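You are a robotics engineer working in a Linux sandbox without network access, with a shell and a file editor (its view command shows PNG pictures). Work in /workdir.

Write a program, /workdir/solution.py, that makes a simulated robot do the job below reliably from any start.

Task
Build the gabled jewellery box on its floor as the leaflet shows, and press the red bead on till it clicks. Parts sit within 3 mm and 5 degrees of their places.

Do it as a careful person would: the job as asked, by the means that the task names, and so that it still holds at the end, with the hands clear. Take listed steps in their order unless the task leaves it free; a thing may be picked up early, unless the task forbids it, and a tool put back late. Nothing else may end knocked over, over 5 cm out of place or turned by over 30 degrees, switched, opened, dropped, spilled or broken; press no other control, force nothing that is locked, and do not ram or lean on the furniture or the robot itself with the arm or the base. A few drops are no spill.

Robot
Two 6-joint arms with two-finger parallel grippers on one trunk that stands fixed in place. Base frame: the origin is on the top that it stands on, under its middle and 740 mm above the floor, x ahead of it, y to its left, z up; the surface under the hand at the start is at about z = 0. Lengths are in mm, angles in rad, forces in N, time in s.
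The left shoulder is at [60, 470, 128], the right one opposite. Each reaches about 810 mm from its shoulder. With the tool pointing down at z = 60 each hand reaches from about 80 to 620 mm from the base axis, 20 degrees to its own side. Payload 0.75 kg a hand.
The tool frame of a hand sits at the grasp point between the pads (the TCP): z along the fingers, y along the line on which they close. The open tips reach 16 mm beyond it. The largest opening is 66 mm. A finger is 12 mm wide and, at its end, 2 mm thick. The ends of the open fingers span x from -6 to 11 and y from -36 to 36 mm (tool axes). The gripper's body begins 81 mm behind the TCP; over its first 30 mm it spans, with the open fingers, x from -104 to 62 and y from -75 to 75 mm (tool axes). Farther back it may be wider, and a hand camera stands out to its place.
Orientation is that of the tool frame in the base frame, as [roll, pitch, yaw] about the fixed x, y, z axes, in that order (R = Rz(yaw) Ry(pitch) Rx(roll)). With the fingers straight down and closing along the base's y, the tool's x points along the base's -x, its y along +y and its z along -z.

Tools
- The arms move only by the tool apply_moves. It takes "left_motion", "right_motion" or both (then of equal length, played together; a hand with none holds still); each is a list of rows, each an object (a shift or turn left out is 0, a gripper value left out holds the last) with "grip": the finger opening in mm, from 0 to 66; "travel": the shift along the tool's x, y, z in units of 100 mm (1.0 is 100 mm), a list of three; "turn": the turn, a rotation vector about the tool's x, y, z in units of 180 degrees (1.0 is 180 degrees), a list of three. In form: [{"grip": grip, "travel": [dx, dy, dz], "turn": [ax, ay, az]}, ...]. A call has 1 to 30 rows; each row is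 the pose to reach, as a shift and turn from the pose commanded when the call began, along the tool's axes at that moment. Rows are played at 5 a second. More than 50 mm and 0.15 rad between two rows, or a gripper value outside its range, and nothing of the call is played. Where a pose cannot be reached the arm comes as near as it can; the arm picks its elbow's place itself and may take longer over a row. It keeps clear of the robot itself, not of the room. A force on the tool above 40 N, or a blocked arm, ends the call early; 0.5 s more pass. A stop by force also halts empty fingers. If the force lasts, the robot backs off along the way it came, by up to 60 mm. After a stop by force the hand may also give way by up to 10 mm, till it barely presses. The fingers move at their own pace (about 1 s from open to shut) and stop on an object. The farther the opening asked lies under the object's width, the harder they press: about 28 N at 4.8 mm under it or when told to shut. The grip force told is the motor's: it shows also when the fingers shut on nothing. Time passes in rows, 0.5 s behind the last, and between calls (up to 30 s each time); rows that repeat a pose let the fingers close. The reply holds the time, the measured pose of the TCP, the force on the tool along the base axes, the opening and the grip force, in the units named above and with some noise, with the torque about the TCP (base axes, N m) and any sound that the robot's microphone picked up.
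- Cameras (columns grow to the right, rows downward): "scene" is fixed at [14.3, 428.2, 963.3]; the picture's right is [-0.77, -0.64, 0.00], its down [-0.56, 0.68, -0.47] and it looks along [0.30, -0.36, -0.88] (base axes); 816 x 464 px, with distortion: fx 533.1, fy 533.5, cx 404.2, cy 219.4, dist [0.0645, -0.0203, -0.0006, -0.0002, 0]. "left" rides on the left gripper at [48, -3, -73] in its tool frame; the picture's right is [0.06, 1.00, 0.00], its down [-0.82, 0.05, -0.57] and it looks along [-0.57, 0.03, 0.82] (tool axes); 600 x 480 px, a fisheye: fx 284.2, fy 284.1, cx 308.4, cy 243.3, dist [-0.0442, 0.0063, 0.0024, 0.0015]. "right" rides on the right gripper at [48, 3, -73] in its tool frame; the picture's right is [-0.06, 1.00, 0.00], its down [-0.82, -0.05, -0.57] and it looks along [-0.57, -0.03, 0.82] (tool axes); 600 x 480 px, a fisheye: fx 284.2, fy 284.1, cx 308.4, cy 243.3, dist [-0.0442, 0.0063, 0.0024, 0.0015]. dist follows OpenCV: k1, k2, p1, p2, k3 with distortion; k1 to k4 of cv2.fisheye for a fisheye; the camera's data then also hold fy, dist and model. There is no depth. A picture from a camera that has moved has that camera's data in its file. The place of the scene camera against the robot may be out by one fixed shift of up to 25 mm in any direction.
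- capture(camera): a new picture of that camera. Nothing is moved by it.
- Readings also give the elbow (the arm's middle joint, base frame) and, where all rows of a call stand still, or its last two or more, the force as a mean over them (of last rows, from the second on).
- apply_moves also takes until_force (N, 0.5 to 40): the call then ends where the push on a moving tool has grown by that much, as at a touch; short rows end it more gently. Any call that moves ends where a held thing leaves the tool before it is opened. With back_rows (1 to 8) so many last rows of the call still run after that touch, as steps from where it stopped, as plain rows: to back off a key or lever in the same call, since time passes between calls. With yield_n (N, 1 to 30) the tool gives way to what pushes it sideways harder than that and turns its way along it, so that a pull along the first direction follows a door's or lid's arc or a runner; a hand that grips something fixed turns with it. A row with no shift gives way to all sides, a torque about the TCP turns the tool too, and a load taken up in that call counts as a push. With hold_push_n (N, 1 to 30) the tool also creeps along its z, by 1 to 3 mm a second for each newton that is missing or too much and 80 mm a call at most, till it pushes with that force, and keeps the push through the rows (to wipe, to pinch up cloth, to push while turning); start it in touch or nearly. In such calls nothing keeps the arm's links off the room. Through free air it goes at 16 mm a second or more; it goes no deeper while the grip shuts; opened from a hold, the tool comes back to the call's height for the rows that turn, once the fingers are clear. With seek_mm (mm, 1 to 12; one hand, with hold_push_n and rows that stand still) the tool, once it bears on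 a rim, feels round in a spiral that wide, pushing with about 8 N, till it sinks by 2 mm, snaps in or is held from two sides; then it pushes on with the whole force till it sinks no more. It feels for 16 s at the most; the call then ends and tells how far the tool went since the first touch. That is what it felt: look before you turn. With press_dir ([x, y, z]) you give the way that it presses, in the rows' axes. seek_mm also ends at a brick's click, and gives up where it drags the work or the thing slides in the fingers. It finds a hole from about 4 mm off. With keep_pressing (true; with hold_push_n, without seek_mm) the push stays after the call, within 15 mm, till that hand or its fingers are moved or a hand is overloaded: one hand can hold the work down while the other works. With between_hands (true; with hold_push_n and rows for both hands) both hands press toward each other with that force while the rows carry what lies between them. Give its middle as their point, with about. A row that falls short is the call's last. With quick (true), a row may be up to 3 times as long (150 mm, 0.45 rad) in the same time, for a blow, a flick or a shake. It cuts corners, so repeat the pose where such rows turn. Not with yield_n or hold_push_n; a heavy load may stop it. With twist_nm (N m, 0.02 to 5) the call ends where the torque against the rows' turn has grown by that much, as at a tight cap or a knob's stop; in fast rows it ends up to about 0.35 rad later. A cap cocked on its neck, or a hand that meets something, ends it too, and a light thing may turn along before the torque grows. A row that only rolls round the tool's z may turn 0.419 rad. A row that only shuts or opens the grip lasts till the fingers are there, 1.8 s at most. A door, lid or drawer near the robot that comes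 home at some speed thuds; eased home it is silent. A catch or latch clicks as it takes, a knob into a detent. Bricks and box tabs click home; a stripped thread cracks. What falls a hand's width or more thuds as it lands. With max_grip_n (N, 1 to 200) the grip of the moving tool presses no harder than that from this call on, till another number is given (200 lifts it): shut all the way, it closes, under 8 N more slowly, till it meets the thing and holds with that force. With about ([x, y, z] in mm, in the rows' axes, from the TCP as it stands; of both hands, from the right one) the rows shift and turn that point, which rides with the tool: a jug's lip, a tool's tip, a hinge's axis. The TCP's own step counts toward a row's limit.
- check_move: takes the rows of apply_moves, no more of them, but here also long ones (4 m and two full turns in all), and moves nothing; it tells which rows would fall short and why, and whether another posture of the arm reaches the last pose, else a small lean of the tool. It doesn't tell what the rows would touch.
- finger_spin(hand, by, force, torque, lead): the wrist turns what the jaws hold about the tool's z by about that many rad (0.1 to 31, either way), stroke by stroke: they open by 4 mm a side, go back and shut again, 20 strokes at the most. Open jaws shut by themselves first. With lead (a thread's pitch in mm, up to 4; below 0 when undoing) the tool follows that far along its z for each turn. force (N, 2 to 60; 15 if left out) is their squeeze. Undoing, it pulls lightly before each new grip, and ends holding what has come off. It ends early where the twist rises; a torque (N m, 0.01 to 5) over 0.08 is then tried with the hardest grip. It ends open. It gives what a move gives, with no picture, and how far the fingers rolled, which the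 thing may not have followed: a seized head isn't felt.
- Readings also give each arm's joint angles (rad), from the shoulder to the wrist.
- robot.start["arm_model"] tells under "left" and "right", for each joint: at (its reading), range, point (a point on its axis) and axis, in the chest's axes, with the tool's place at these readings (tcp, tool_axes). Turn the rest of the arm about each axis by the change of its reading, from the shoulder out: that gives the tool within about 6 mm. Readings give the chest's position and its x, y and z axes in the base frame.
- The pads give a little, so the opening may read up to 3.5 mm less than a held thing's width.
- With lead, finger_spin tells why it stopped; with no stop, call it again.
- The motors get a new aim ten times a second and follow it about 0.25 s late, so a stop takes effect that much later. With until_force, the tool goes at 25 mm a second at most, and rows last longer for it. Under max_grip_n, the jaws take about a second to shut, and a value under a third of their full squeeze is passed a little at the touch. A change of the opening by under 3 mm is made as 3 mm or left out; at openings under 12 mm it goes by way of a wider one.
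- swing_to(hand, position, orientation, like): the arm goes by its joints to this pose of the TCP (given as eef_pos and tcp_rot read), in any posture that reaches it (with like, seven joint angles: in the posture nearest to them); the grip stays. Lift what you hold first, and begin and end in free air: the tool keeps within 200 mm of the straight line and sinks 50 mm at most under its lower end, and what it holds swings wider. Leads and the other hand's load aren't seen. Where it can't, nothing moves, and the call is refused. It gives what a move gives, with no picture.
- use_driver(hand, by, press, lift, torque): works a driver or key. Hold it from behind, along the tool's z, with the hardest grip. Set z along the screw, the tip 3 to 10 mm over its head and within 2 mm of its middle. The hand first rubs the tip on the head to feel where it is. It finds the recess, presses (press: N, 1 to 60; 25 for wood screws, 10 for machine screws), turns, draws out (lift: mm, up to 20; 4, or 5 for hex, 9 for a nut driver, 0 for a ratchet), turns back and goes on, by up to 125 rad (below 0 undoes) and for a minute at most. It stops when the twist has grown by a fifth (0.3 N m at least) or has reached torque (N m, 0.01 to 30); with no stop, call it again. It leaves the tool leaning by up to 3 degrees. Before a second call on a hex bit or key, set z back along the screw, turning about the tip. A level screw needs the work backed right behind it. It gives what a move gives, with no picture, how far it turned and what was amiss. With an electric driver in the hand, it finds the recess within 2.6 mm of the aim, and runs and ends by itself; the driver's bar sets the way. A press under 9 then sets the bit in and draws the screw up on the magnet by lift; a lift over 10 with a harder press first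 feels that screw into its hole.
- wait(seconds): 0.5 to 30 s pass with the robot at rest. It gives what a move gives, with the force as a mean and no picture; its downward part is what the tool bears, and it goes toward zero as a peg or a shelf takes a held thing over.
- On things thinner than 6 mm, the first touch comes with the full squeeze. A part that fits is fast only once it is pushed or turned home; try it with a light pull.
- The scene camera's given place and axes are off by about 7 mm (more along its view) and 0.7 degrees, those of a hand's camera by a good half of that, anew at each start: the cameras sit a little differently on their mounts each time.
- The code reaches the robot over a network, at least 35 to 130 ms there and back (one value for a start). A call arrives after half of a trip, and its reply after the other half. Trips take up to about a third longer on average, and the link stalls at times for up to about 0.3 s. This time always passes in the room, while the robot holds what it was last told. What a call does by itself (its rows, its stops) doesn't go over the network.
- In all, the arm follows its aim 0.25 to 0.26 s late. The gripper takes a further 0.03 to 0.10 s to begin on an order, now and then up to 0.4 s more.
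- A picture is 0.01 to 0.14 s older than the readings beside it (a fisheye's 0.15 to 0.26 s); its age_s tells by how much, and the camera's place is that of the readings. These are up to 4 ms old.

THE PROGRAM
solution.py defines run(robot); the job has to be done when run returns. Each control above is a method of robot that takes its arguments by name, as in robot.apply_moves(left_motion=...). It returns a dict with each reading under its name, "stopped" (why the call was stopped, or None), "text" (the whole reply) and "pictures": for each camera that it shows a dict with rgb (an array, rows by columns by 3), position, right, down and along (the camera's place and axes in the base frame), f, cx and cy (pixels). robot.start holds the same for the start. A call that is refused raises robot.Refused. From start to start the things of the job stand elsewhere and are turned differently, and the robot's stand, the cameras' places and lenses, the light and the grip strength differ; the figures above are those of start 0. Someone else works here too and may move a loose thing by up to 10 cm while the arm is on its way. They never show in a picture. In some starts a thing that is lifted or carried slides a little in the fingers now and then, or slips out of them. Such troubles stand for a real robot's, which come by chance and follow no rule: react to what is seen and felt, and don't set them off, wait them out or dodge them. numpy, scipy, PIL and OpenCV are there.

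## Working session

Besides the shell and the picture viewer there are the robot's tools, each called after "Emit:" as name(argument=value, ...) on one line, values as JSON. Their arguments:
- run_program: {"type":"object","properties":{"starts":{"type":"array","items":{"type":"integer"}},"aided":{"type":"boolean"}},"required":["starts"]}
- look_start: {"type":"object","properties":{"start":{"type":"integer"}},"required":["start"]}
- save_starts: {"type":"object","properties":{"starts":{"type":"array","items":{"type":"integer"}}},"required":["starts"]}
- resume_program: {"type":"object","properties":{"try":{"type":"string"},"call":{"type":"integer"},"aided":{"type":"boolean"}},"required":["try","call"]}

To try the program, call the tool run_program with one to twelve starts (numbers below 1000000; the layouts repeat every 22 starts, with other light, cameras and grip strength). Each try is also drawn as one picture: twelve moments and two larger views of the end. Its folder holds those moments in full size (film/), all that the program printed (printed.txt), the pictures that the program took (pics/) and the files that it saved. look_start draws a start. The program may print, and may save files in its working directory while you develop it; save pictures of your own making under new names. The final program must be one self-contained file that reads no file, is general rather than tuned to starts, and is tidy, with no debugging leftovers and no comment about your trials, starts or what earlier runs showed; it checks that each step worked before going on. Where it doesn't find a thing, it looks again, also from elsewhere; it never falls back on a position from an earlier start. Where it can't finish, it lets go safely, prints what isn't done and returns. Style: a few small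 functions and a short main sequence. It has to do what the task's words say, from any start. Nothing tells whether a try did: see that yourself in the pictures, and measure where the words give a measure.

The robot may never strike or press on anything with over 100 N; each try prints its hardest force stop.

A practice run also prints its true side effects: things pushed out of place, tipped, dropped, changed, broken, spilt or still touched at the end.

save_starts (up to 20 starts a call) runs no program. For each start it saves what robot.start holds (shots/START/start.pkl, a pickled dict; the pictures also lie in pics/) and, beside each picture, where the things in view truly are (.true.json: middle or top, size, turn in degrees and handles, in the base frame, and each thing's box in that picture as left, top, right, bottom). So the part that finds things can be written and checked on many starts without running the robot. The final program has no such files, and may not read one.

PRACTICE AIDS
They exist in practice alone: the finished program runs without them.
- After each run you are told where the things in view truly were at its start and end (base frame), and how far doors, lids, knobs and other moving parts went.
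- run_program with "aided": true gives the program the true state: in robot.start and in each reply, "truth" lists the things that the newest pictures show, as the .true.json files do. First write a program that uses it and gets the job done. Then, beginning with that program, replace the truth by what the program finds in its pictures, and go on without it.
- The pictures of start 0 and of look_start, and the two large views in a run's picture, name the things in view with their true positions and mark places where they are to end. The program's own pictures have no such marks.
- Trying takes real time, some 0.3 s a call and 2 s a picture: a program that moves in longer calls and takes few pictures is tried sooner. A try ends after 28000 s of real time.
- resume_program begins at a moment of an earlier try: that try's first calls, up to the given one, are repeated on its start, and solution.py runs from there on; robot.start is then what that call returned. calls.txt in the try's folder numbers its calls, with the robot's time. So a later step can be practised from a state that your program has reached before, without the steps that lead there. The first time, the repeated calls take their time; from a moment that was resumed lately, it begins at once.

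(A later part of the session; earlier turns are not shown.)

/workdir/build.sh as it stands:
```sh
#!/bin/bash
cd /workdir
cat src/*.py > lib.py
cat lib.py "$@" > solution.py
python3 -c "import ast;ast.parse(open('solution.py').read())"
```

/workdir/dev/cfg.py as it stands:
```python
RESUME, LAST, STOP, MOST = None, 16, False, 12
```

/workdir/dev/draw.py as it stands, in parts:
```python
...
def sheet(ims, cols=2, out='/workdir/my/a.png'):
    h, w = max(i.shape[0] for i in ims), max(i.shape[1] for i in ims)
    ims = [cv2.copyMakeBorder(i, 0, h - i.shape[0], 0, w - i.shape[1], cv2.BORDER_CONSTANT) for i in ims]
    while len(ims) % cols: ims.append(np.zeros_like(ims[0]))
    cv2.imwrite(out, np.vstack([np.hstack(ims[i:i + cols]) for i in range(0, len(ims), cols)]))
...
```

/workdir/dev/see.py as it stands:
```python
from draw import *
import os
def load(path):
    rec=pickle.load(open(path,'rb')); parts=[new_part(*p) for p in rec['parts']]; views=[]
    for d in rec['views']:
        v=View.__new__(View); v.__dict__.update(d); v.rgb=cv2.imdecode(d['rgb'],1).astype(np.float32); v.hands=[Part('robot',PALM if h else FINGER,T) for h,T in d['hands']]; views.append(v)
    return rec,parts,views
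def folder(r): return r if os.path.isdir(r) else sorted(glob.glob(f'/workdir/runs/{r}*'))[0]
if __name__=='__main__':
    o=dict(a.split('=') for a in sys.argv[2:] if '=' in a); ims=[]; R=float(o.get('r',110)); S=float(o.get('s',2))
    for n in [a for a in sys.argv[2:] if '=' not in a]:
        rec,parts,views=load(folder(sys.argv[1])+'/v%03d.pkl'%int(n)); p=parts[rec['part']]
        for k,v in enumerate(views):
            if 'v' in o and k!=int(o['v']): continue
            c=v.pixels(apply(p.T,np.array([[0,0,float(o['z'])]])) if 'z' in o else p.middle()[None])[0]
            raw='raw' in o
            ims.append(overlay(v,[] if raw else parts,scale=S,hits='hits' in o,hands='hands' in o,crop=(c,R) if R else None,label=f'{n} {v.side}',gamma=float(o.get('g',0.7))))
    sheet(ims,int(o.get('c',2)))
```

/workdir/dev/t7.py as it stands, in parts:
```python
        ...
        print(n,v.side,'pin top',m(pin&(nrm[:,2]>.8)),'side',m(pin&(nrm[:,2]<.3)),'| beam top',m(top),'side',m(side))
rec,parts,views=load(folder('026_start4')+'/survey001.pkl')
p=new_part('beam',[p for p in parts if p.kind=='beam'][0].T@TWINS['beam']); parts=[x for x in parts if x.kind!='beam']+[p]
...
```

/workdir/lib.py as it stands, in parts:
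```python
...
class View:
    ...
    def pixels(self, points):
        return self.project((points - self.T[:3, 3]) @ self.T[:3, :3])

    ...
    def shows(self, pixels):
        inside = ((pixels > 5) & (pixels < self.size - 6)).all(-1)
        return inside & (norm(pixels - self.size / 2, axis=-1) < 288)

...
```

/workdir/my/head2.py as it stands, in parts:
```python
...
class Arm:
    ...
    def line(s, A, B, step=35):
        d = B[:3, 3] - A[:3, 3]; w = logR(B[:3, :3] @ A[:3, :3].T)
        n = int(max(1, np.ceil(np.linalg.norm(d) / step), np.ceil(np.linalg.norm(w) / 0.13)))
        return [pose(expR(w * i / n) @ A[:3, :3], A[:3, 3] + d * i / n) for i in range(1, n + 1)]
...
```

```bash
cd /workdir && SKIP="grip|slide|shift|sink|bear" W=150 dev/lg 041_start34 | tail -22; SKIP="grip|slide|shift|sink|bear" W=150 dev/lg 041_start12 | tail -32
```

```text
46 calibrated ['0.50', '0.71', '0.66', '0.76', '0.62', '0.76', '0.74', '0.80', '0.78', '0.74', '0.84', '0.80', '0.75', '0.83'] cpu 11
46 found 1 frame[73 240 24][-0.0 0.0 1.0] insert[34 -205 38][0.0 -0.0 1.0] panel[-127 129 25][0.0 0.0 1.0] panel[-36 240 25][0.0 -0.0 1.0] beam[-186 3
58 v002 INSPECT q0.83 [-186.3 29.9 11.0] up [-0.01 -0.00 1.00] gain [14834 14775] cpu 106
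58 STEP 0 bead
69 v003 INSPECT q0.75 [-209.5 302.4 8.1] up [-1.00 -0.01 0.01] gain [645] cpu 111
69 PLAN put down bead left from [-210 302 8] az-170 t10 pad [-4 0 10]  -> [-130 300 22] az0 t58 cost 3.74 cpu 114
73 v004 q0.69 d2.2/1.4  0.66/0.5
82 v005 q0.88 d0.8/0.2  0.84/0.6 0.67/0.3
98 v006 INSPECT q0.66 [-134.4 300.9 20.3] up [0.00 -0.00 1.00] gain [564] cpu 120
98 PLAN seat bead left from [-134 301 20] az-90 t5 pad [0 0 13]  -> [-186 30 21] az-86 t5 cost 0.41 cpu 121
102 v007 q0.70 d0.4/0.2  0.78/0.7
108 watch [8 -85 129] az150 t54
111 v008 q0.87 d0.6/0.3 [-0.5 -1.2 30.3][0.2 -0.1 0.0] 0.83/0.1 0.85/0.1
115 v009 q0.76 d0.3/0.0 [2.6 -2.1 18.6][-0.5 -0.2 0.0] 0.81/0.4 0.84/0.3
119 v010 q0.68 d0.2/0.0 [0.1 0.2 3.4][-0.5 -0.2 0.0] 0.79/0.4 0.82/0.3
123 v011 q0.44 d0.2/0.1 [0.1 0.9 -4.5][-0.4 -0.2 0.0] 0.77/0.6 0.79/0.1
127 v012 q0.38 d0.6/0.0 [0.2 0.4 -9.4][-0.6 -0.2 0.0] 0.75/0.6 0.80/0.1
132 v013 q0.58 d0.6/0.1 [-0.2 0.5 -9.1][-0.0 0.0 0.0] 0.84/0.3 0.83/0.1
146 v014 q0.76 d0.5/0.0 [-0.2 -0.2 -9.5][0.0 0.0 0.0] 0.80/0.7 0.79/0.2 0.80/0.1
146 PLAN press bead right from [-187 29 20] az42 t5 pad [-0 -0 24]  -> [-187 29 20] az42 t5 cost 0.25 cpu 127
150 v015 q0.70 d0.4/0.2 [0.0 -0.1 -9.8][0.2 -0.0 0.0] 0.80/0.4
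161 >> apply_moves None right joints allow a turn about the tool's z of: [2.443, -3.491] | heard: snap
58 STEP 0 bead
69 v003 INSPECT q0.73 [-209.6 302.4 8.0] up [-1.00 0.00 0.01] gain [789] cpu 101
69 PLAN put down bead left from [-210 302 8] az-170 t20 pad [-4 0 10]  -> [-230 300 10] az-30 t48 cost 4.01 cpu 103
73 v004 q0.77 d2.2/1.2  0.74/0.4
77 REFUSED swing_to it found no way there; nothing moved
78 REFUSED swing_to it found no way there; nothing moved
84 v005 q0.53 d0.9/0.4  0.79/0.5 0.75/0.9
98 v006 INSPECT q0.85 [-236.6 302.2 8.4] up [-0.00 -0.01 1.00] gain [798] cpu 108
98 PLAN seat bead left from [-237 302 8] az0 t0 pad [0 0 12]  -> [-186 30 21] az11 t0 cost 0.39 cpu 108
102 v007 q0.79 d0.8/0.2  0.68/0.2
109 watch [-375 -122 90] az40 t65
112 v008 q0.74 d1.7/0.6 [0.7 -2.6 28.1][-0.7 -0.2 0.1] 0.84/0.5 0.73/0.5
116 v009 q0.62 d0.1/0.0 [1.4 -3.4 18.7][-0.7 -0.2 -0.0] 0.83/0.4 0.72/0.5
120 v010 q0.49 d0.2/0.0 [-0.1 0.6 11.4][-0.7 -0.2 -0.0] 0.80/0.3 0.74/0.6
124 v011 q0.63 d0.2/0.0 [-0.6 0.9 2.4][-0.7 -0.3 -0.0] 0.80/0.3 0.73/0.6
128 v012 q0.43 d0.8/0.1 [-0.7 1.2 -1.3][-0.9 -0.3 -0.1] 0.79/0.2 0.69/0.5
129 stir [0.6 -0.5 -0.5] F [0 0 6]
132 v013 q0.59 d1.8/0.4 [-1.0 1.2 0.0][-1.4 -0.4 0.1] 0.79/0.4 0.69/0.5
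133 stir [0.8 -0.6 -0.5] F [0 -0 6]
136 v014 q0.56 d0.6/0.0 [-1.2 1.6 0.3][-1.6 -0.5 -0.1] 0.79/0.3 0.71/0.5
137 stir [1.0 -1.0 -0.5] F [1 -4 10]
140 v015 q0.51 d0.7/0.1 [-1.4 2.8 0.3][-1.6 -0.4 -0.2] 0.77/0.2 0.70/0.6
144 v016 q0.61 d0.2/0.2 [-0.9 6.0 6.2][-1.5 -0.4 -0.1] 0.78/0.2 0.74/0.7
148 v017 q0.67 d0.2/0.0 [-0.6 1.1 10.0][0.0 0.2 -0.2] 0.79/0.4 0.73/0.7
152 v018 q0.53 d0.2/0.0 [0.4 -0.3 3.4][-0.0 0.2 -0.3] 0.79/0.3 0.69/0.7
156 v019 q0.52 d0.4/0.4 [-0.3 -0.5 -5.3][-0.3 0.3 -0.2] 0.77/0.4 0.69/0.7
160 v020 q0.51 d0.5/0.2 [-0.4 -1.0 -8.6][-0.7 0.2 -0.2] 0.76/0.3 0.69/0.6
165 v021 q0.53 d1.2/0.1 [0.0 -0.4 -9.4][-0.1 0.0 0.0] 0.83/0.2 0.71/0.4
178 v022 q0.63 d0.7/0.1 [0.0 -0.0 -9.4][-0.0 -0.1 0.1] 0.75/0.5 0.84/0.2 0.83/0.5
178 PLAN press bead right from [-185 27 20] az5 t0 pad [0 0 24]  -> [-185 27 20] az5 t0 cost 0.26 cpu 116
182 v023 q0.59 d0.5/0.0 [0.0 -0.5 -9.6][0.0 -0.1 0.1] 0.77/0.3
191 >> apply_moves None right joints allow a turn about the tool's z of: [2.443, -3.491] | heard: snap
```

```bash
cd /workdir && echo "RESUME, LAST, STOP, MOST = None, 16, False, 30" > dev/cfg.py && ./build.sh dev/cfg.py dev/hook.py
```

```text
(no output)
```

Emit:
run_program(starts=[22,23,24,25,26,19])

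```text
start 22: the program ran to its end; ended at 1371 s after 1064 calls; force stops 0; side effects: none; picture: runs/042_start22/film.png
truly, at the start (base frame, mm): grooved post middle [434.0, 312.0, 60.0], turned -90.0 degrees; grooved post middle [376.0, 312.0, 60.0], turned -90.0 degrees; grooved post middle [318.0, 312.0, 60.0], turned -90.0 degrees; grooved post middle [260.0, 312.0, 60.0], turned -90.0 degrees; long wall middle [264.0, -275.0, 50.0], turned -90.0 degrees; short wall middle [264.0, -422.0, 50.0], turned -90.0 degrees; long wall middle [206.0, -275.0, 50.0], turned -90.0 degrees; short wall middle [206.0, -422.0, 50.0], turned -90.0 degrees; ring insert middle [392.0, -269.0, 38.0], turned -17.0 degrees; eaves frame middle [412.0, 170.0, 24.0], turned -90.0 degrees; pointed gable middle [334.0, -422.0, 45.0], turned -90.0 degrees; pointed gable middle [409.0, -422.0, 45.0], turned -90.0 degrees; roof panel middle [303.0, 170.0, 25.0], turned -90.0 degrees; roof panel middle [182.0, 172.0, 25.0], turned 77.0 degrees; ridge beam middle [119.0, -194.0, 11.0], turned 105.0 degrees; ridge bead middle [204.0, 312.0, 20.0], turned -90.0 degrees
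truly, at the end (base frame, mm): grooved post middle [299.0, 10.0, 64.0], turned 90.0 degrees; grooved post middle [298.0, -150.0, 64.0], turned -180.0 degrees; grooved post middle [380.0, -150.0, 64.0], turned -90.0 degrees; long wall middle [299.0, -70.0, 66.0], turned -90.0 degrees; short wall middle [340.0, -149.0, 66.0], turned 0.0 degrees; eaves frame middle [340.0, -70.0, 116.0], turned -90.0 degrees; pointed gable middle [341.0, -132.0, 137.0], turned 0.0 degrees; pointed gable middle [340.0, -8.0, 137.0], turned -180.0 degrees; roof panel middle [375.0, -70.0, 143.0], turned 90.0 degrees; roof panel middle [306.0, -70.0, 143.0], turned -90.0 degrees; ridge beam middle [340.0, -70.0, 170.0], turned 90.0 degrees; ridge bead middle [340.0, -70.0, 179.0], turned -59.0 degrees; beech block middle [234.0, -645.0, 14.0], turned -90.0 degrees; stain bottle middle [114.0, -632.0, 39.0], turned -90.0 degrees; wax brush middle [119.0, -712.0, 45.0], turned -90.0 degrees; burnisher middle [39.0, -632.0, 39.0], turned -90.0 degrees
panel: the panel is not where it was
bead: the bead has moved
bead: the bead is out of reach
bead: the bead has moved
bead: the bead is out of reach
The box is built and its bead is pressed on.
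calls 1061 1370.8

start 23: the program ran to its end; ended at 1322 s after 1059 calls; force stops 0; side effects: none; picture: runs/042_start23/film.png
truly, at the start (base frame, mm): grooved post middle [434.0, 312.0, 60.0], turned -90.0 degrees; grooved post middle [376.0, 312.0, 60.0], turned -90.0 degrees; grooved post middle [318.0, 312.0, 60.0], turned -90.0 degrees; grooved post middle [260.0, 312.0, 60.0], turned -90.0 degrees; long wall middle [264.0, -275.0, 50.0], turned -90.0 degrees; short wall middle [264.0, -422.0, 50.0], turned -90.0 degrees; long wall middle [206.0, -275.0, 50.0], turned -90.0 degrees; short wall middle [206.0, -422.0, 50.0], turned -90.0 degrees; ring insert middle [380.0, -235.0, 38.0], turned 8.0 degrees; eaves frame middle [412.0, 170.0, 24.0], turned -90.0 degrees; pointed gable middle [334.0, -422.0, 45.0], turned -90.0 degrees; pointed gable middle [409.0, -422.0, 45.0], turned -90.0 degrees; roof panel middle [303.0, 170.0, 25.0], turned -90.0 degrees; roof panel middle [215.0, 170.0, 25.0], turned -90.0 degrees; ridge beam middle [150.0, -131.0, 20.0], turned -31.0 degrees; ridge bead middle [105.0, 198.0, 8.0], turned -140.0 degrees
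truly, at the end (base frame, mm): grooved post middle [298.0, 10.0, 64.0], turned 90.0 degrees; grooved post middle [298.0, -150.0, 64.0], turned 179.0 degrees; grooved post middle [380.0, -150.0, 64.0], turned -91.0 degrees; long wall middle [298.0, -71.0, 66.0], turned -90.0 degrees; short wall middle [339.0, -150.0, 66.0], turned 0.0 degrees; eaves frame middle [339.0, -70.0, 116.0], turned -90.0 degrees; pointed gable middle [340.0, -8.0, 137.0], turned 180.0 degrees; pointed gable middle [339.0, -132.0, 137.0], turned 0.0 degrees; roof panel middle [374.0, -71.0, 143.0], turned 90.0 degrees; roof panel middle [304.0, -70.0, 143.0], turned -90.0 degrees; ridge beam middle [339.0, -69.0, 170.0], turned -90.0 degrees; ridge bead middle [339.0, -69.0, 179.0], turned -171.0 degrees; beech block middle [234.0, -645.0, 14.0], turned -90.0 degrees; stain bottle middle [114.0, -632.0, 39.0], turned -90.0 degrees; wax brush middle [119.0, -712.0, 45.0], turned -90.0 degrees; burnisher middle [39.0, -632.0, 39.0], turned -90.0 degrees
The box is built and its bead is pressed on.
calls 1058 1321.8

start 24: the program ran to its end; ended at 1904 s after 1002 calls; force stops 0; side effects: none; picture: runs/042_start24/film.png
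truly, at the start (base frame, mm): grooved post middle [434.0, 312.0, 60.0], turned -90.0 degrees; grooved post middle [376.0, 312.0, 60.0], turned -90.0 degrees; grooved post middle [318.0, 312.0, 60.0], turned -90.0 degrees; grooved post middle [260.0, 312.0, 60.0], turned -90.0 degrees; long wall middle [264.0, -275.0, 50.0], turned -90.0 degrees; short wall middle [264.0, -422.0, 50.0], turned -90.0 degrees; long wall middle [206.0, -275.0, 50.0], turned -90.0 degrees; short wall middle [206.0, -422.0, 50.0], turned -90.0 degrees; ring insert middle [416.0, -275.0, 38.0], turned -90.0 degrees; eaves frame middle [412.0, 170.0, 24.0], turned -90.0 degrees; pointed gable middle [334.0, -422.0, 45.0], turned -90.0 degrees; pointed gable middle [409.0, -422.0, 45.0], turned -90.0 degrees; roof panel middle [303.0, 170.0, 25.0], turned -90.0 degrees; roof panel middle [198.0, 184.0, 25.0], turned 100.0 degrees; ridge beam middle [167.0, -72.0, 21.0], turned -54.0 degrees; ridge bead middle [253.0, 23.0, 20.0], turned 99.0 degrees
truly, at the end (base frame, mm): grooved post middle [379.0, 9.0, 64.0], turned 0.0 degrees; grooved post middle [298.0, -151.0, 64.0], turned 179.0 degrees; grooved post middle [380.0, -150.0, 64.0], turned -90.0 degrees; grooved post middle [508.0, 169.0, 8.0], turned 138.0 degrees; long wall middle [264.0, -275.0, 50.0], turned -90.0 degrees; short wall middle [264.0, -422.0, 50.0], turned -90.0 degrees; long wall middle [206.0, -275.0, 50.0], turned -90.0 degrees; short wall middle [206.0, -422.0, 50.0], turned -90.0 degrees; ring insert middle [416.0, -275.0, 38.0], turned -90.0 degrees; eaves frame middle [412.0, 170.0, 24.0], turned -90.0 degrees; pointed gable middle [334.0, -422.0, 45.0], turned -90.0 degrees; pointed gable middle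 [409.0, -422.0, 45.0], turned -90.0 degrees; roof panel middle [303.0, 170.0, 25.0], turned -90.0 degrees; roof panel middle [198.0, 184.0, 25.0], turned 100.0 degrees; ridge beam middle [167.0, -72.0, 21.0], turned -54.0 degrees; ridge bead middle [253.0, 23.0, 20.0], turned 99.0 degrees
post: stopped (left hand): the held thing left the tool; the commanded pose is now the measured one
post: the post is out of reach
post: the post is out of reach
post: the post is out of reach
post: the post is not where it was
post: the post is out of reach
post: the post is not where it was
post: the post is out of reach
post: the post is out of reach
post: the post is out of reach
post: the post is not where it was
FAILED 1002 Enough()

start 25: the program ran to its end; ended at 1395 s after 1007 calls; force stops 0; side effects: none; picture: runs/042_start25/film.png
truly, at the start (base frame, mm): grooved post middle [434.0, 312.0, 60.0], turned -90.0 degrees; grooved post middle [376.0, 312.0, 60.0], turned -90.0 degrees; grooved post middle [318.0, 312.0, 60.0], turned -90.0 degrees; grooved post middle [260.0, 312.0, 60.0], turned -90.0 degrees; long wall middle [264.0, -275.0, 50.0], turned -90.0 degrees; short wall middle [264.0, -422.0, 50.0], turned -90.0 degrees; long wall middle [206.0, -275.0, 50.0], turned -90.0 degrees; short wall middle [206.0, -422.0, 50.0], turned -90.0 degrees; ring insert middle [384.0, -286.0, 38.0], turned 25.0 degrees; eaves frame middle [412.0, 170.0, 24.0], turned -90.0 degrees; pointed gable middle [334.0, -422.0, 45.0], turned -90.0 degrees; pointed gable middle [409.0, -422.0, 45.0], turned -90.0 degrees; roof panel middle [303.0, 170.0, 25.0], turned -90.0 degrees; roof panel middle [147.0, 235.0, 22.0], turned 10.0 degrees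; ridge beam middle [173.0, -29.0, 22.0], turned 167.0 degrees; ridge bead middle [133.0, 68.0, 8.0], turned 86.0 degrees
truly, at the end (base frame, mm): grooved post middle [298.0, 10.0, 64.0], turned 90.0 degrees; grooved post middle [381.0, 10.0, 64.0], turned 0.0 degrees; grooved post middle [297.0, -150.0, 64.0], turned 180.0 degrees; grooved post middle [380.0, -150.0, 64.0], turned -91.0 degrees; short wall middle [340.0, 10.0, 66.0], turned 180.0 degrees; long wall middle [298.0, -70.0, 66.0], turned -90.0 degrees; short wall middle [339.0, -150.0, 66.0], turned 0.0 degrees; eaves frame middle [339.0, -70.0, 116.0], turned -90.0 degrees; pointed gable middle [339.0, -132.0, 137.0], turned 0.0 degrees; roof panel middle [374.0, -71.0, 143.0], turned 90.0 degrees; roof panel middle [305.0, -70.0, 143.0], turned -90.0 degrees; ridge beam middle [340.0, -70.0, 170.0], turned 90.0 degrees; ridge bead middle [340.0, -70.0, 179.0], turned 25.0 degrees; beech block middle [234.0, -645.0, 14.0], turned -90.0 degrees; stain bottle middle [114.0, -632.0, 39.0], turned -90.0 degrees; wax brush middle [119.0, -712.0, 45.0], turned -90.0 degrees
The box is built and its bead is pressed on.
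calls 1007 1395.0

start 26: the program ran to its end; ended at 1631 s after 1142 calls; force stops 0; side effects: none; picture: runs/042_start26/film.png
truly, at the start (base frame, mm): grooved post middle [484.0, 312.0, 60.0], turned -90.0 degrees; grooved post middle [426.0, 312.0, 60.0], turned -90.0 degrees; grooved post middle [368.0, 312.0, 60.0], turned -90.0 degrees; grooved post middle [310.0, 312.0, 60.0], turned -90.0 degrees; long wall middle [314.0, -275.0, 50.0], turned -90.0 degrees; short wall middle [314.0, -422.0, 50.0], turned -90.0 degrees; long wall middle [256.0, -275.0, 50.0], turned -90.0 degrees; short wall middle [256.0, -422.0, 50.0], turned -90.0 degrees; ring insert middle [413.0, -262.0, 38.0], turned -177.0 degrees; eaves frame middle [462.0, 170.0, 24.0], turned -90.0 degrees; pointed gable middle [384.0, -422.0, 45.0], turned -90.0 degrees; pointed gable middle [459.0, -422.0, 45.0], turned -90.0 degrees; roof panel middle [353.0, 170.0, 25.0], turned -90.0 degrees; roof panel middle [192.0, 98.0, 20.0], turned 77.0 degrees; ridge beam middle [213.0, -130.0, 21.0], turned 173.0 degrees; ridge bead middle [310.0, 56.0, 20.0], turned -70.0 degrees
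truly, at the end (base frame, mm): grooved post middle [348.0, 10.0, 64.0], turned 89.0 degrees; grooved post middle [430.0, 10.0, 64.0], turned 0.0 degrees; grooved post middle [430.0, -150.0, 64.0], turned -92.0 degrees; grooved post middle [348.0, -150.0, 64.0], turned 179.0 degrees; short wall middle [389.0, 10.0, 66.0], turned 0.0 degrees; long wall middle [348.0, -71.0, 66.0], turned -90.0 degrees; short wall middle [389.0, -150.0, 66.0], turned 1.0 degrees; eaves frame middle [389.0, -69.0, 116.0], turned -90.0 degrees; pointed gable middle [390.0, -7.0, 137.0], turned 0.0 degrees; pointed gable middle [390.0, -131.0, 137.0], turned 0.0 degrees; roof panel middle [424.0, -69.0, 143.0], turned 90.0 degrees; roof panel middle [355.0, -68.0, 143.0], turned -90.0 degrees; ridge beam middle [390.0, -69.0, 170.0], turned -90.0 degrees; ridge bead middle [389.0, -69.0, 179.0], turned 20.0 degrees; stain bottle middle [164.0, -632.0, 39.0], turned -90.0 degrees; beech block middle [284.0, -645.0, 14.0], turned -90.0 degrees
The box is built and its bead is pressed on.
calls 1140 1631.0

start 19: the program ran to its end; ended at 1212 s after 947 calls; force stops 0; side effects: none; picture: runs/042_start19/film.png
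truly, at the start (base frame, mm): grooved post middle [434.0, 312.0, 60.0], turned -90.0 degrees; grooved post middle [376.0, 312.0, 60.0], turned -90.0 degrees; grooved post middle [318.0, 312.0, 60.0], turned -90.0 degrees; grooved post middle [260.0, 312.0, 60.0], turned -90.0 degrees; long wall middle [264.0, -275.0, 50.0], turned -90.0 degrees; short wall middle [264.0, -422.0, 50.0], turned -90.0 degrees; long wall middle [206.0, -275.0, 50.0], turned -90.0 degrees; short wall middle [206.0, -422.0, 50.0], turned -90.0 degrees; ring insert middle [362.0, -283.0, 38.0], turned 46.0 degrees; eaves frame middle [412.0, 170.0, 24.0], turned -90.0 degrees; pointed gable middle [334.0, -422.0, 45.0], turned -90.0 degrees; pointed gable middle [409.0, -422.0, 45.0], turned -90.0 degrees; roof panel middle [303.0, 170.0, 25.0], turned -90.0 degrees; roof panel middle [215.0, 170.0, 25.0], turned -90.0 degrees; ridge beam middle [119.0, -224.0, 11.0], turned 64.0 degrees; ridge bead middle [140.0, 220.0, 8.0], turned 122.0 degrees
truly, at the end (base frame, mm): grooved post middle [298.0, 10.0, 64.0], turned 88.0 degrees; grooved post middle [298.0, -151.0, 64.0], turned 179.0 degrees; grooved post middle [380.0, -150.0, 64.0], turned -92.0 degrees; long wall middle [298.0, -71.0, 66.0], turned -90.0 degrees; short wall middle [338.0, -151.0, 66.0], turned -179.0 degrees; eaves frame middle [340.0, -70.0, 116.0], turned -90.0 degrees; pointed gable middle [340.0, -132.0, 137.0], turned 0.0 degrees; pointed gable middle [340.0, -8.0, 137.0], turned -179.0 degrees; roof panel middle [374.0, -70.0, 143.0], turned 90.0 degrees; roof panel middle [305.0, -71.0, 143.0], turned -90.0 degrees; ridge beam middle [339.0, -71.0, 170.0], turned 90.0 degrees; ridge bead middle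 [339.0, -71.0, 179.0], turned 95.0 degrees; beech block middle [234.0, -645.0, 14.0], turned -90.0 degrees; stain bottle middle [114.0, -632.0, 39.0], turned -90.0 degrees; wax brush middle [119.0, -712.0, 45.0], turned -90.0 degrees; burnisher middle [39.0, -632.0, 39.0], turned -90.0 degrees
The box is built and its bead is pressed on.
calls 944 1212.1
```

View /workdir/runs/042_start24/film.png

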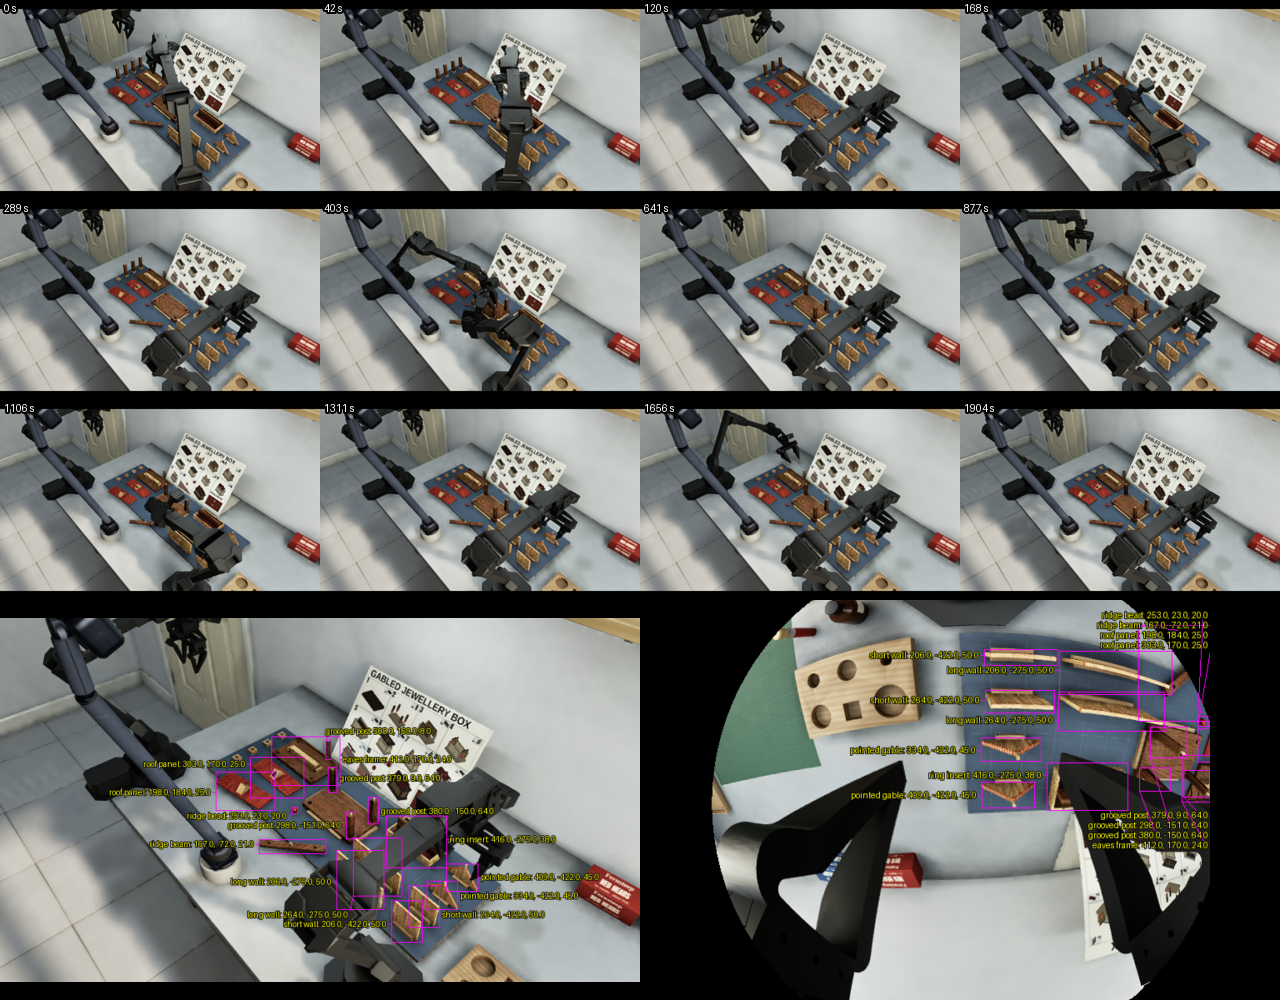

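```bash
cd /workdir; grep -n "STEP\|TROUBLE\|PLAN\|found\|INSPECT\|>>" runs/042_start24/log.txt | cut -c1-220 | tail -50
```

```text
2:  46    70 found 1 frame[73 240 24][-0.0 -0.0 1.0] insert[77 -205 38][-0.0 -0.0 1.0] panel[-36 240 25][0.0 -0.0 1.0] panel[-141 254 25][0.0 -0.0 1.0] beam[-172 -2 22][0.1 -0.1 1.0] bead[-86 93 20][0.0 0.0 1.0] missing 
3:  46    70 STEP 0 post
4:  46    70 PLAN seat post left from [-79 382 60] az-90 t60 pad [0 0 52]  -> [41 -80 64] az-90 t60 cost 0.09 cpu 105
11:  57   114    >> swing_to stopped (left hand): the held thing left the tool; the commanded pose is now the measured one stopped (left hand): the held thing left the tool; the commanded pose is now the measured one
12:  57   114 TROUBLE Trouble('stopped (left hand): the held thing left the tool; the commanded pose is now the measured o moved <- swing <- travel <- put_in <- carry_out [87 232 219] [-88 -409 274]
16: 101   170 found 3  missing ['post'] cpu 146
19: 147   259 found 4 post[170 239 7][0.0 -1.0 -0.0] missing [] cpu 191
21: 159   306   v005 INSPECT post q0.75 [169.6 239.1 7.5] up [-0.02 -1.00 -0.00] gain [860 824 755 791 644 690 615 570] cpu 205
22: 159   306 PLAN seat post left from [-21 382 60] az-90 t60 pad [0 0 52]  -> [41 -80 64] az-90 t60 cost 0.09 cpu 205
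41: 200   366 STEP 1 post
42: 200   366 PLAN seat post left from [37 382 60] az0 t45 pad [0 0 64]  -> [-41 -80 64] az-90 t45 cost 0.25 cpu 210
62: 246   419 STEP 2 post
63: 246   419 PLAN seat post left from [95 382 60] az-90 t30 pad [0 0 64]  -> [41 80 64] az-0 t30 cost 0.15 cpu 216
81: 284   463 STEP 3 post
82: 284   463 TROUBLE Lost('the post is out of reach') plan [37 81 146] [90 -50 154]
84: 298   488   v030 INSPECT post q0.74 [169.7 239.2 7.6] up [-0.02 -1.00 -0.01] gain [1083 1065 1043 1061 770 787 766 748] cpu 238
85: 298   488 TROUBLE Lost('the post is out of reach') plan [170 325 92] [-90 -410 269]
87: 310   518   v031 INSPECT post q0.46 [169.8 239.1 7.6] up [1.00 -0.02 -0.00] gain [1032 1029 1021 1024 746 746 739 740] cpu 254
88: 310   518 TROUBLE Lost('the post is out of reach') plan [171 325 93] [-90 -410 269]
90: 322   548   v032 INSPECT post q0.00 [173.9 236.1 43.6] up [0.00 0.00 1.00] gain [-156 -156 -163 -163 -202 -202 -205 -205] cpu 270
91: 322   548 TROUBLE Lost('the post is not where it was') inspect <- make_sure [172 324 94] [-90 -411 269]
94: 362   610 found 33 post[169 239 8][-0.0 -1.0 -0.0] missing [] cpu 311
96: 374   658   v034 INSPECT post q0.42 [169.8 239.4 7.6] up [1.00 -0.02 -0.01] gain [1005 940 923 988 694 759 746 681] cpu 328
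97: 374   658 TROUBLE Lost('the post is out of reach') plan [171 338 77] [-88 -409 274]
99: 387   691   v035 INSPECT post q0.00 [173.9 236.5 43.7] up [-0.00 -0.00 1.00] gain [-153 -153 -157 -156 -192 -191 -195 -195] cpu 344
100: 387   691 TROUBLE Lost('the post is not where it was') inspect <- make_sure [170 325 92] [-88 -410 274]
103: 427   757 found 36  missing ['post'] cpu 388
106: 470   841 found 37  missing ['post'] cpu 432
109: 516   930 found 38  missing ['post'] cpu 476
112: 562  1019 found 39  missing ['post'] cpu 522
115: 608  1109 found 40  missing ['post'] cpu 569
118: 651  1193 found 41  missing ['post'] cpu 611
121: 694  1281 found 42  missing ['post'] cpu 654
124: 737  1364 found 43  missing ['post'] cpu 696
127: 783  1454 found 44  missing ['post'] cpu 741
130: 826  1540 found 45 post[170 239 7][0.0 -1.0 0.0] missing [] cpu 782
132: 838  1587   v046 INSPECT post q0.32 [170.1 239.7 7.2] up [-0.02 -1.00 0.01] gain [417 395 393 415 392 404 398 385] cpu 796
133: 838  1587 TROUBLE Lost('the post is out of reach') plan [127 185 106] [-88 -409 274]
135: 851  1618   v047 INSPECT post q0.41 [169.5 239.3 7.8] up [0.02 1.00 -0.00] gain [803 777 754 780 510 532 517 494] cpu 808
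136: 851  1618 TROUBLE Lost('the post is out of reach') plan [170 326 91] [-88 -409 274]
138: 863  1644   v048 INSPECT post q0.41 [169.6 239.3 7.7] up [0.02 1.00 -0.00] gain [689 658 588 618 441 469 407 379] cpu 822
139: 863  1644 TROUBLE Lost('the post is out of reach') plan [171 338 77] [-88 -409 274]
141: 876  1673   v049 INSPECT post q0.01 [178.9 239.8 51.0] up [0.38 0.19 -0.90] gain [1 1 1 1 1 1 1 1] cpu 837
142: 876  1673 TROUBLE Lost('the post is not where it was') inspect <- make_sure [170 338 75] [-88 -409 274]
145: 919  1741 found 50  missing ['post'] cpu 878
148: 959  1821 found 51  missing ['post'] cpu 918
151:1002  1904 found 52  missing ['post'] cpu 956
```

```bash
cd /workdir && python3 - <<'E'
import json,glob
for s in range(20):
    seen={}
    for f in glob.glob(f'shots/{s}/pics/*.true.json'):
        d=json.load(open(f))
        for t in (d if isinstance(d,list) else d.get('things',d)):
            seen[t['name']]=t
    if s==0: print(list(seen)); 
    for k,t in seen.items():
        if 'leaf' in k or 'card' in k or 'instr' in k: print(s,t)
E
cat dev/mock.py | head -80; cat dev/x_drop.py
```

```text
['grooved post', 'long wall', 'short wall', 'ring insert', 'eaves frame', 'pointed gable', 'roof panel', 'ridge beam', 'ridge bead']
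"""kinematic mock with rendering: python3 mock.py START"""
import os, sys, pickle, importlib.util
sys.path.insert(0,'/workdir/dev'); os.makedirs('/tmp/mock',exist_ok=True); os.chdir('/tmp/mock')
from t_plan import *
class Mock:
    class Refused(Exception): pass
    def __init__(s, n):
        s.start=pickle.load(open(f'/workdir/shots/{n}/start.pkl','rb')); s.parts,arms,ox=world(n); s.t=0
        s.arms={a.side:a for a in arms}
        for a in arms: a.read(s.start); a.errors[6:12]=np.random.randn(6)*0.02; a.aim=a.q; a.gap=66
    def reply(s):
        r=dict(t=s.t,stopped=None,text='',pictures={})
        for k,a in s.arms.items():
            T=a.shoulder@chain(a.q)[2]; r[k+'_eef_pos']=T[:3,3]; r[k+'_tcp_rot']=Rotation.from_matrix(T[:3,:3]).as_euler('xyz'); r[k+'_finger_gap']=a.gap; r[k+'_wrist_force']=[0,0,0]
            r[k+'_joint angles']=np.insert(a.q*np.array([-a.sign,1,1,-a.sign,1,-a.sign]),2,0)
            if a.load: a.load.T=a.tool()@inv(a.grasp)
        return r
    def to(s,a,aim):
        a.heading=np.clip(a.heading+(aim-a.aim)/0.01,-1,1); a.aim=aim; a.q=aim-droop(aim,a.heading)
    def wait(s,seconds): s.t+=seconds; return s.reply()
    def swing_to(s,hand,position,orientation,like):
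        a=s.arms[hand]; s.t+=2; s.to(a,solve_chain(inv(a.shoulder)@pose(Rotation.from_euler('xyz',orientation).as_matrix(),position))); return s.reply()
    def apply_moves(s,**kw):
        for k,a in s.arms.items():
            T0=chain(a.aim)[2]; last=np.zeros(6)
            for row in kw.get(k+'_motion',[]):
                x=np.r_[np.array(row.get('travel',[0,0,0]))*100,np.array(row.get('turn',[0,0,0]))*np.pi]
                assert norm((x-last)[:3])<50 and norm((x-last)[3:])<0.15, 'row too long'
                last=x; s.to(a,solve_chain(T0@twist(x))); s.t+=0.2
                if 'grip' in row:
                    a.gap=row['grip']; a.load=None
                    if a.gap<1:
                        line=apply(a.tool(),PAD+[0,0,3]+np.arange(-20,20,.25)[:,None]*Y)
                        for p in s.parts[2:]:
                            w=np.any([p.shape.depth(apply(inv(p.T),line+e*a.tool()[:3,0]+f*a.tool()[:3,2]))>0 for e in(-5,0,5) for f in (0,-5)],0).nonzero()[0]
                            if len(w): a.gap=np.ptp(w)*.25-2; a.load=p; a.grasp=inv(p.T)@a.tool()
        return s.reply()
    def capture(s,camera):
        a=s.arms[camera]; pic=dict(s.start['pictures'][camera]); v=View(pic,a.camera(),(1,1),[h for b in s.arms.values() for h in b.hand()])
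        px=np.indices((480,600)).reshape(2,-1)[::-1].T.astype(float); d,k,n=v.trace(s.parts,px)
        pic['rgb']=cv2.GaussianBlur(shade(k,n).reshape(480,600,3),(0,0),0.8).astype(np.uint8)
        return dict(t=s.t,stopped=None,text='',pictures={camera:pic})
spec=importlib.util.spec_from_file_location('solution','/workdir/solution.py'); m=importlib.util.module_from_spec(spec); sys.modules['solution']=m; spec.loader.exec_module(m)
if len(sys.argv)>2: m.LAST=int(sys.argv[2])
m.run(Mock(int(sys.argv[1])))

# ---- practice: let parts fall on their way, then recover them up to the hover
class Ready(Exception): pass
def drop_on_way(shop, plan, step, rng):
    arm = plan.arm; home = DEV['home']; hover = shifted(plan.goal, (step.depth + HOVER) * Z)
    qs = np.linspace(arm.joints(home @ arm.grasp), arm.joints(hover @ arm.grasp), 21)
    for _ in range(30):
        q = qs[rng.integers(3, 17)]; q = arm.joints(shifted(arm.tool(q), rng.uniform((-25, -25, 10), (25, 25, 50))))
        if arm.strain(q) < np.inf and shop.room(arm).clearance_at(q, shop.bulk(arm)) > 15 and shop.route(arm, q): break
    shop.travel(arm, q); say('DROP at', fmt(arm.load.middle(), 0)); arm.grip(40); raise Trouble('left the tool (practice)')
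def run(robot):
    robot = Spy(robot); rng = np.random.default_rng(SEED + int(abs(robot.start['right_eef_pos'][0]) * 10))
    try:
        if RESUME: shop, steps = restore(robot, RESUME)
        else: shop, steps = Workshop(robot), instructions(); shop.find_missing(shop.calibrate())
        DEV['steps'] = steps
        for k, drops in DROPS:
            step = steps[k]; step.supports = (); state = dict(left=drops); step.efforts = step.searches = 0; DEV['home'] = None
            keep_parts = [p for p in shop.parts if p.kind == step.kind and p not in shop.fixed]
            def carry_out(plan, step):
                if DEV['home'] is None: DEV['home'] = shifted(plan.part.T, 60 * Z); DEV['place'] = plan.part.T; DEV['others'] = [p for p in keep_parts if p is not plan.part]; shop.fixed += DEV['others']
                Workshop.carry_out(shop, plan, step)
            def put_in(plan, step):
                shop.park(shop.other(plan.arm))
                if state['left'] < drops: say('RECOVERED', step.kind, 'efforts', step.efforts); print('ok', step.kind, step.efforts, end='; ')
                if state['left'] == 0: raise Ready
                state['left'] -= 1; step.efforts = step.searches = 0; drop_on_way(shop, plan, step, rng)
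            shop.put_in, shop.carry_out = put_in, carry_out
            try: _build(shop, [step])
            except Ready: pass
            except (Enough, Trouble) as e: say('GAVE UP', step.kind); print('gave up', step.kind, end='; ')
            if shop.holder():
                arm = shop.holder(); part = arm.load
                try: shop.travel(arm, shop.posture(arm, (-60, 720, 160), 100, 0))
                except Trouble as t: say(t)
                arm.grip(40); arm.load = None; shop.parts.remove(part); shop.park(arm)
            if DEV['home'] is not None:
                for p in DEV['others']: shop.fixed.remove(p)
            COUNTS[step.kind] = sum(p.kind == step.kind for p in shop.parts)
    except Exception as e: failed(e)
```

```bash
cd /workdir/dev && export OMP_NUM_THREADS=1 && python3 see.py 042_start24 5 30 r=0 s=0.66 c=3 g=1
```

```text
(no output)
```

View /workdir/my/a.png

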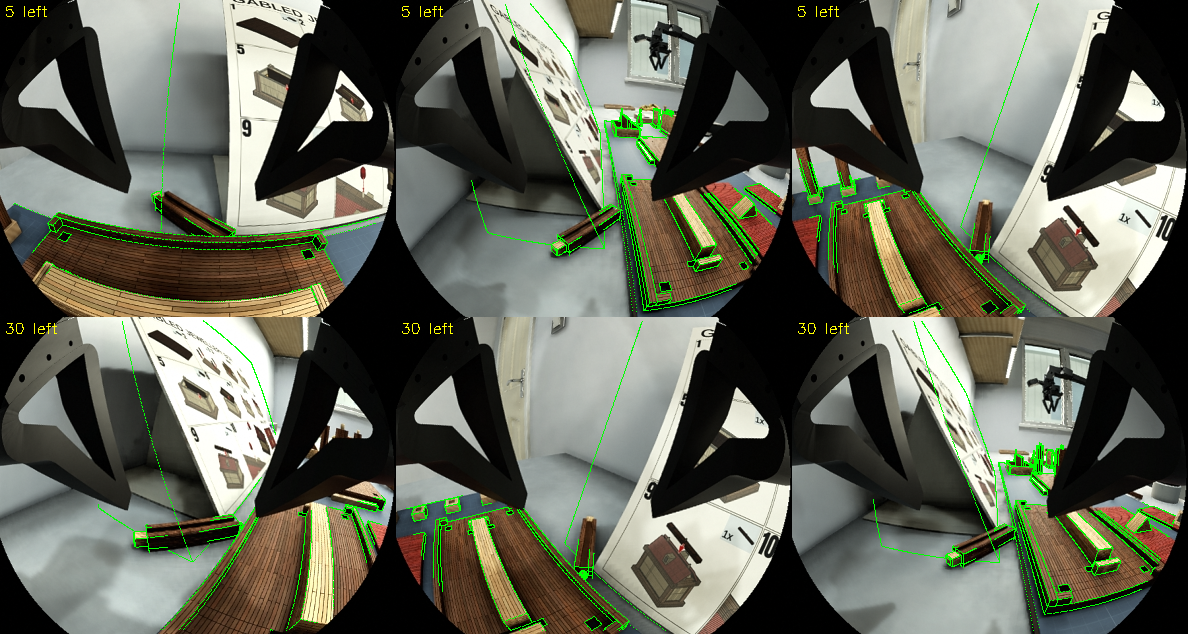

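```bash
cd /workdir/dev && export OMP_NUM_THREADS=1 && cat > t40.py <<'E'
from see import *
# rectify onto the leaning plane of the card, from several runs
def card(v,x0,lean,S=1.0):
    y,s=np.meshgrid(np.arange(300,-300,-1/S),np.arange(340,-30,-1/S))
    P=np.stack([x0+s*np.sin(lean),y,s*np.cos(lean)],-1)
    px=v.pixels(P.reshape(-1,3)).reshape(*y.shape,2)
    im=cv2.remap(v.rgb,px.astype(np.float32),None,cv2.INTER_LINEAR).astype(np.uint8)
    for yy in range(-250,300,50): cv2.line(im,(int((300-yy)*S),0),(int((300-yy)*S),8),(255,0,0)); cv2.putText(im,str(yy),(int((300-yy)*S)-12,20),0,0.35,(255,0,0))
    for ss in range(0,340,50): cv2.line(im,(0,int((340-ss)*S)),(8,int((340-ss)*S)),(255,0,0)); cv2.putText(im,str(ss),(9,int((340-ss)*S)+4),0,0.35,(255,0,0))
    return im[...,::-1].copy()
if __name__=='__main__':
  ims=[]
  for run in sys.argv[1:]:
    rec,parts,views=load(folder(run)+'/survey001.pkl')
    views.sort(key=lambda v:-v.shows(v.pixels(np.array([(x,y,z) for y in range(-200,220,40) for x,z in((160,0),(200,100),(260,260))],float))).sum())
    for v in views[:2]: ims.append(card(v,160,np.radians(20)))
  sheet(ims,2)
E
cat draw.py | head -30; python3 t40.py 042_start24 042_start26 042_start19
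```

```text
import pickle, json, glob, sys, time
sys.path.insert(0, '/workdir')
from lib import *
np.set_printoptions(precision=2, suppress=True, linewidth=200)
def overlay(view, parts, scale=1.4, hits=True, hands=True, gamma=0.8, crop=None, label=''):
    im = cv2.resize((255 * (np.clip(view.rgb[:, :, ::-1], 0, 255) / 255.) ** gamma).astype(np.uint8), None, fx=scale, fy=scale, interpolation=cv2.INTER_CUBIC)
    for p in parts + (view.hands if hands else []):
        sh = p.shape; A, B = sh.corners[sh.edges[:, 0]], sh.corners[sh.edges[:, 1]]
        n = np.clip(norm(B - A, axis=1) / 0.8, 2, 300).astype(int); e = np.repeat(np.arange(len(n)), n); fr = (np.arange(len(e)) - np.repeat(np.cumsum(n) - n, n) + 0.5) / n[e]
        W = apply(p.T, A[e] + fr[:, None] * (B - A)[e]); uv = view.pixels(W); ok = view.shows(uv); W = W[ok]; uv = uv[ok]
        if not len(W): continue
        d = norm(W - view.T[:3, 3], axis=1)
        vis = trace(parts + view.hands, view.T[:3, 3], unit(W - view.T[:3, 3]))[0] > d - 0.3
        u = ((uv[vis] + 0.5) * scale - 0.5).round().astype(int); im[u[:, 1], u[:, 0]] = (255, 255, 0) if p.kind == 'robot' else (0, 255, 0)
    if hits and hasattr(view, 'edges') and 'found' in view.edges:
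        for h, g in zip(view.edges['found'], view.edges['good']):
            cv2.circle(im, tuple(((h + 0.5) * scale - 0.5).round().astype(int).tolist()), 1, (255, 0, 255) if g else (0, 0, 255), -1)
    if crop is not None:
        c, r = (np.array(crop[0]) * scale).astype(int), int(crop[1] * scale)
        im = cv2.copyMakeBorder(im, r, r, r, r, cv2.BORDER_CONSTANT); c = np.clip(c, 0, np.array(im.shape[1::-1]) - 2 * r); im = im[c[1]:c[1] + 2 * r, c[0]:c[0] + 2 * r]
    im = im[::-1, ::-1].copy()
    cv2.putText(im, label, (4, 16), 0, 0.5, (0, 255, 255), 1)
    return im
def sheet(ims, cols=2, out='/workdir/my/a.png'):
    h, w = max(i.shape[0] for i in ims), max(i.shape[1] for i in ims)
    ims = [cv2.copyMakeBorder(i, 0, h - i.shape[0], 0, w - i.shape[1], cv2.BORDER_CONSTANT) for i in ims]
    while len(ims) % cols: ims.append(np.zeros_like(ims[0]))
    cv2.imwrite(out, np.vstack([np.hstack(ims[i:i + cols]) for i in range(0, len(ims), cols)]))
def truth(s):
    return json.load(open(f'/workdir/shots/{s}/pics/000_scene.true.json'))['things']
```

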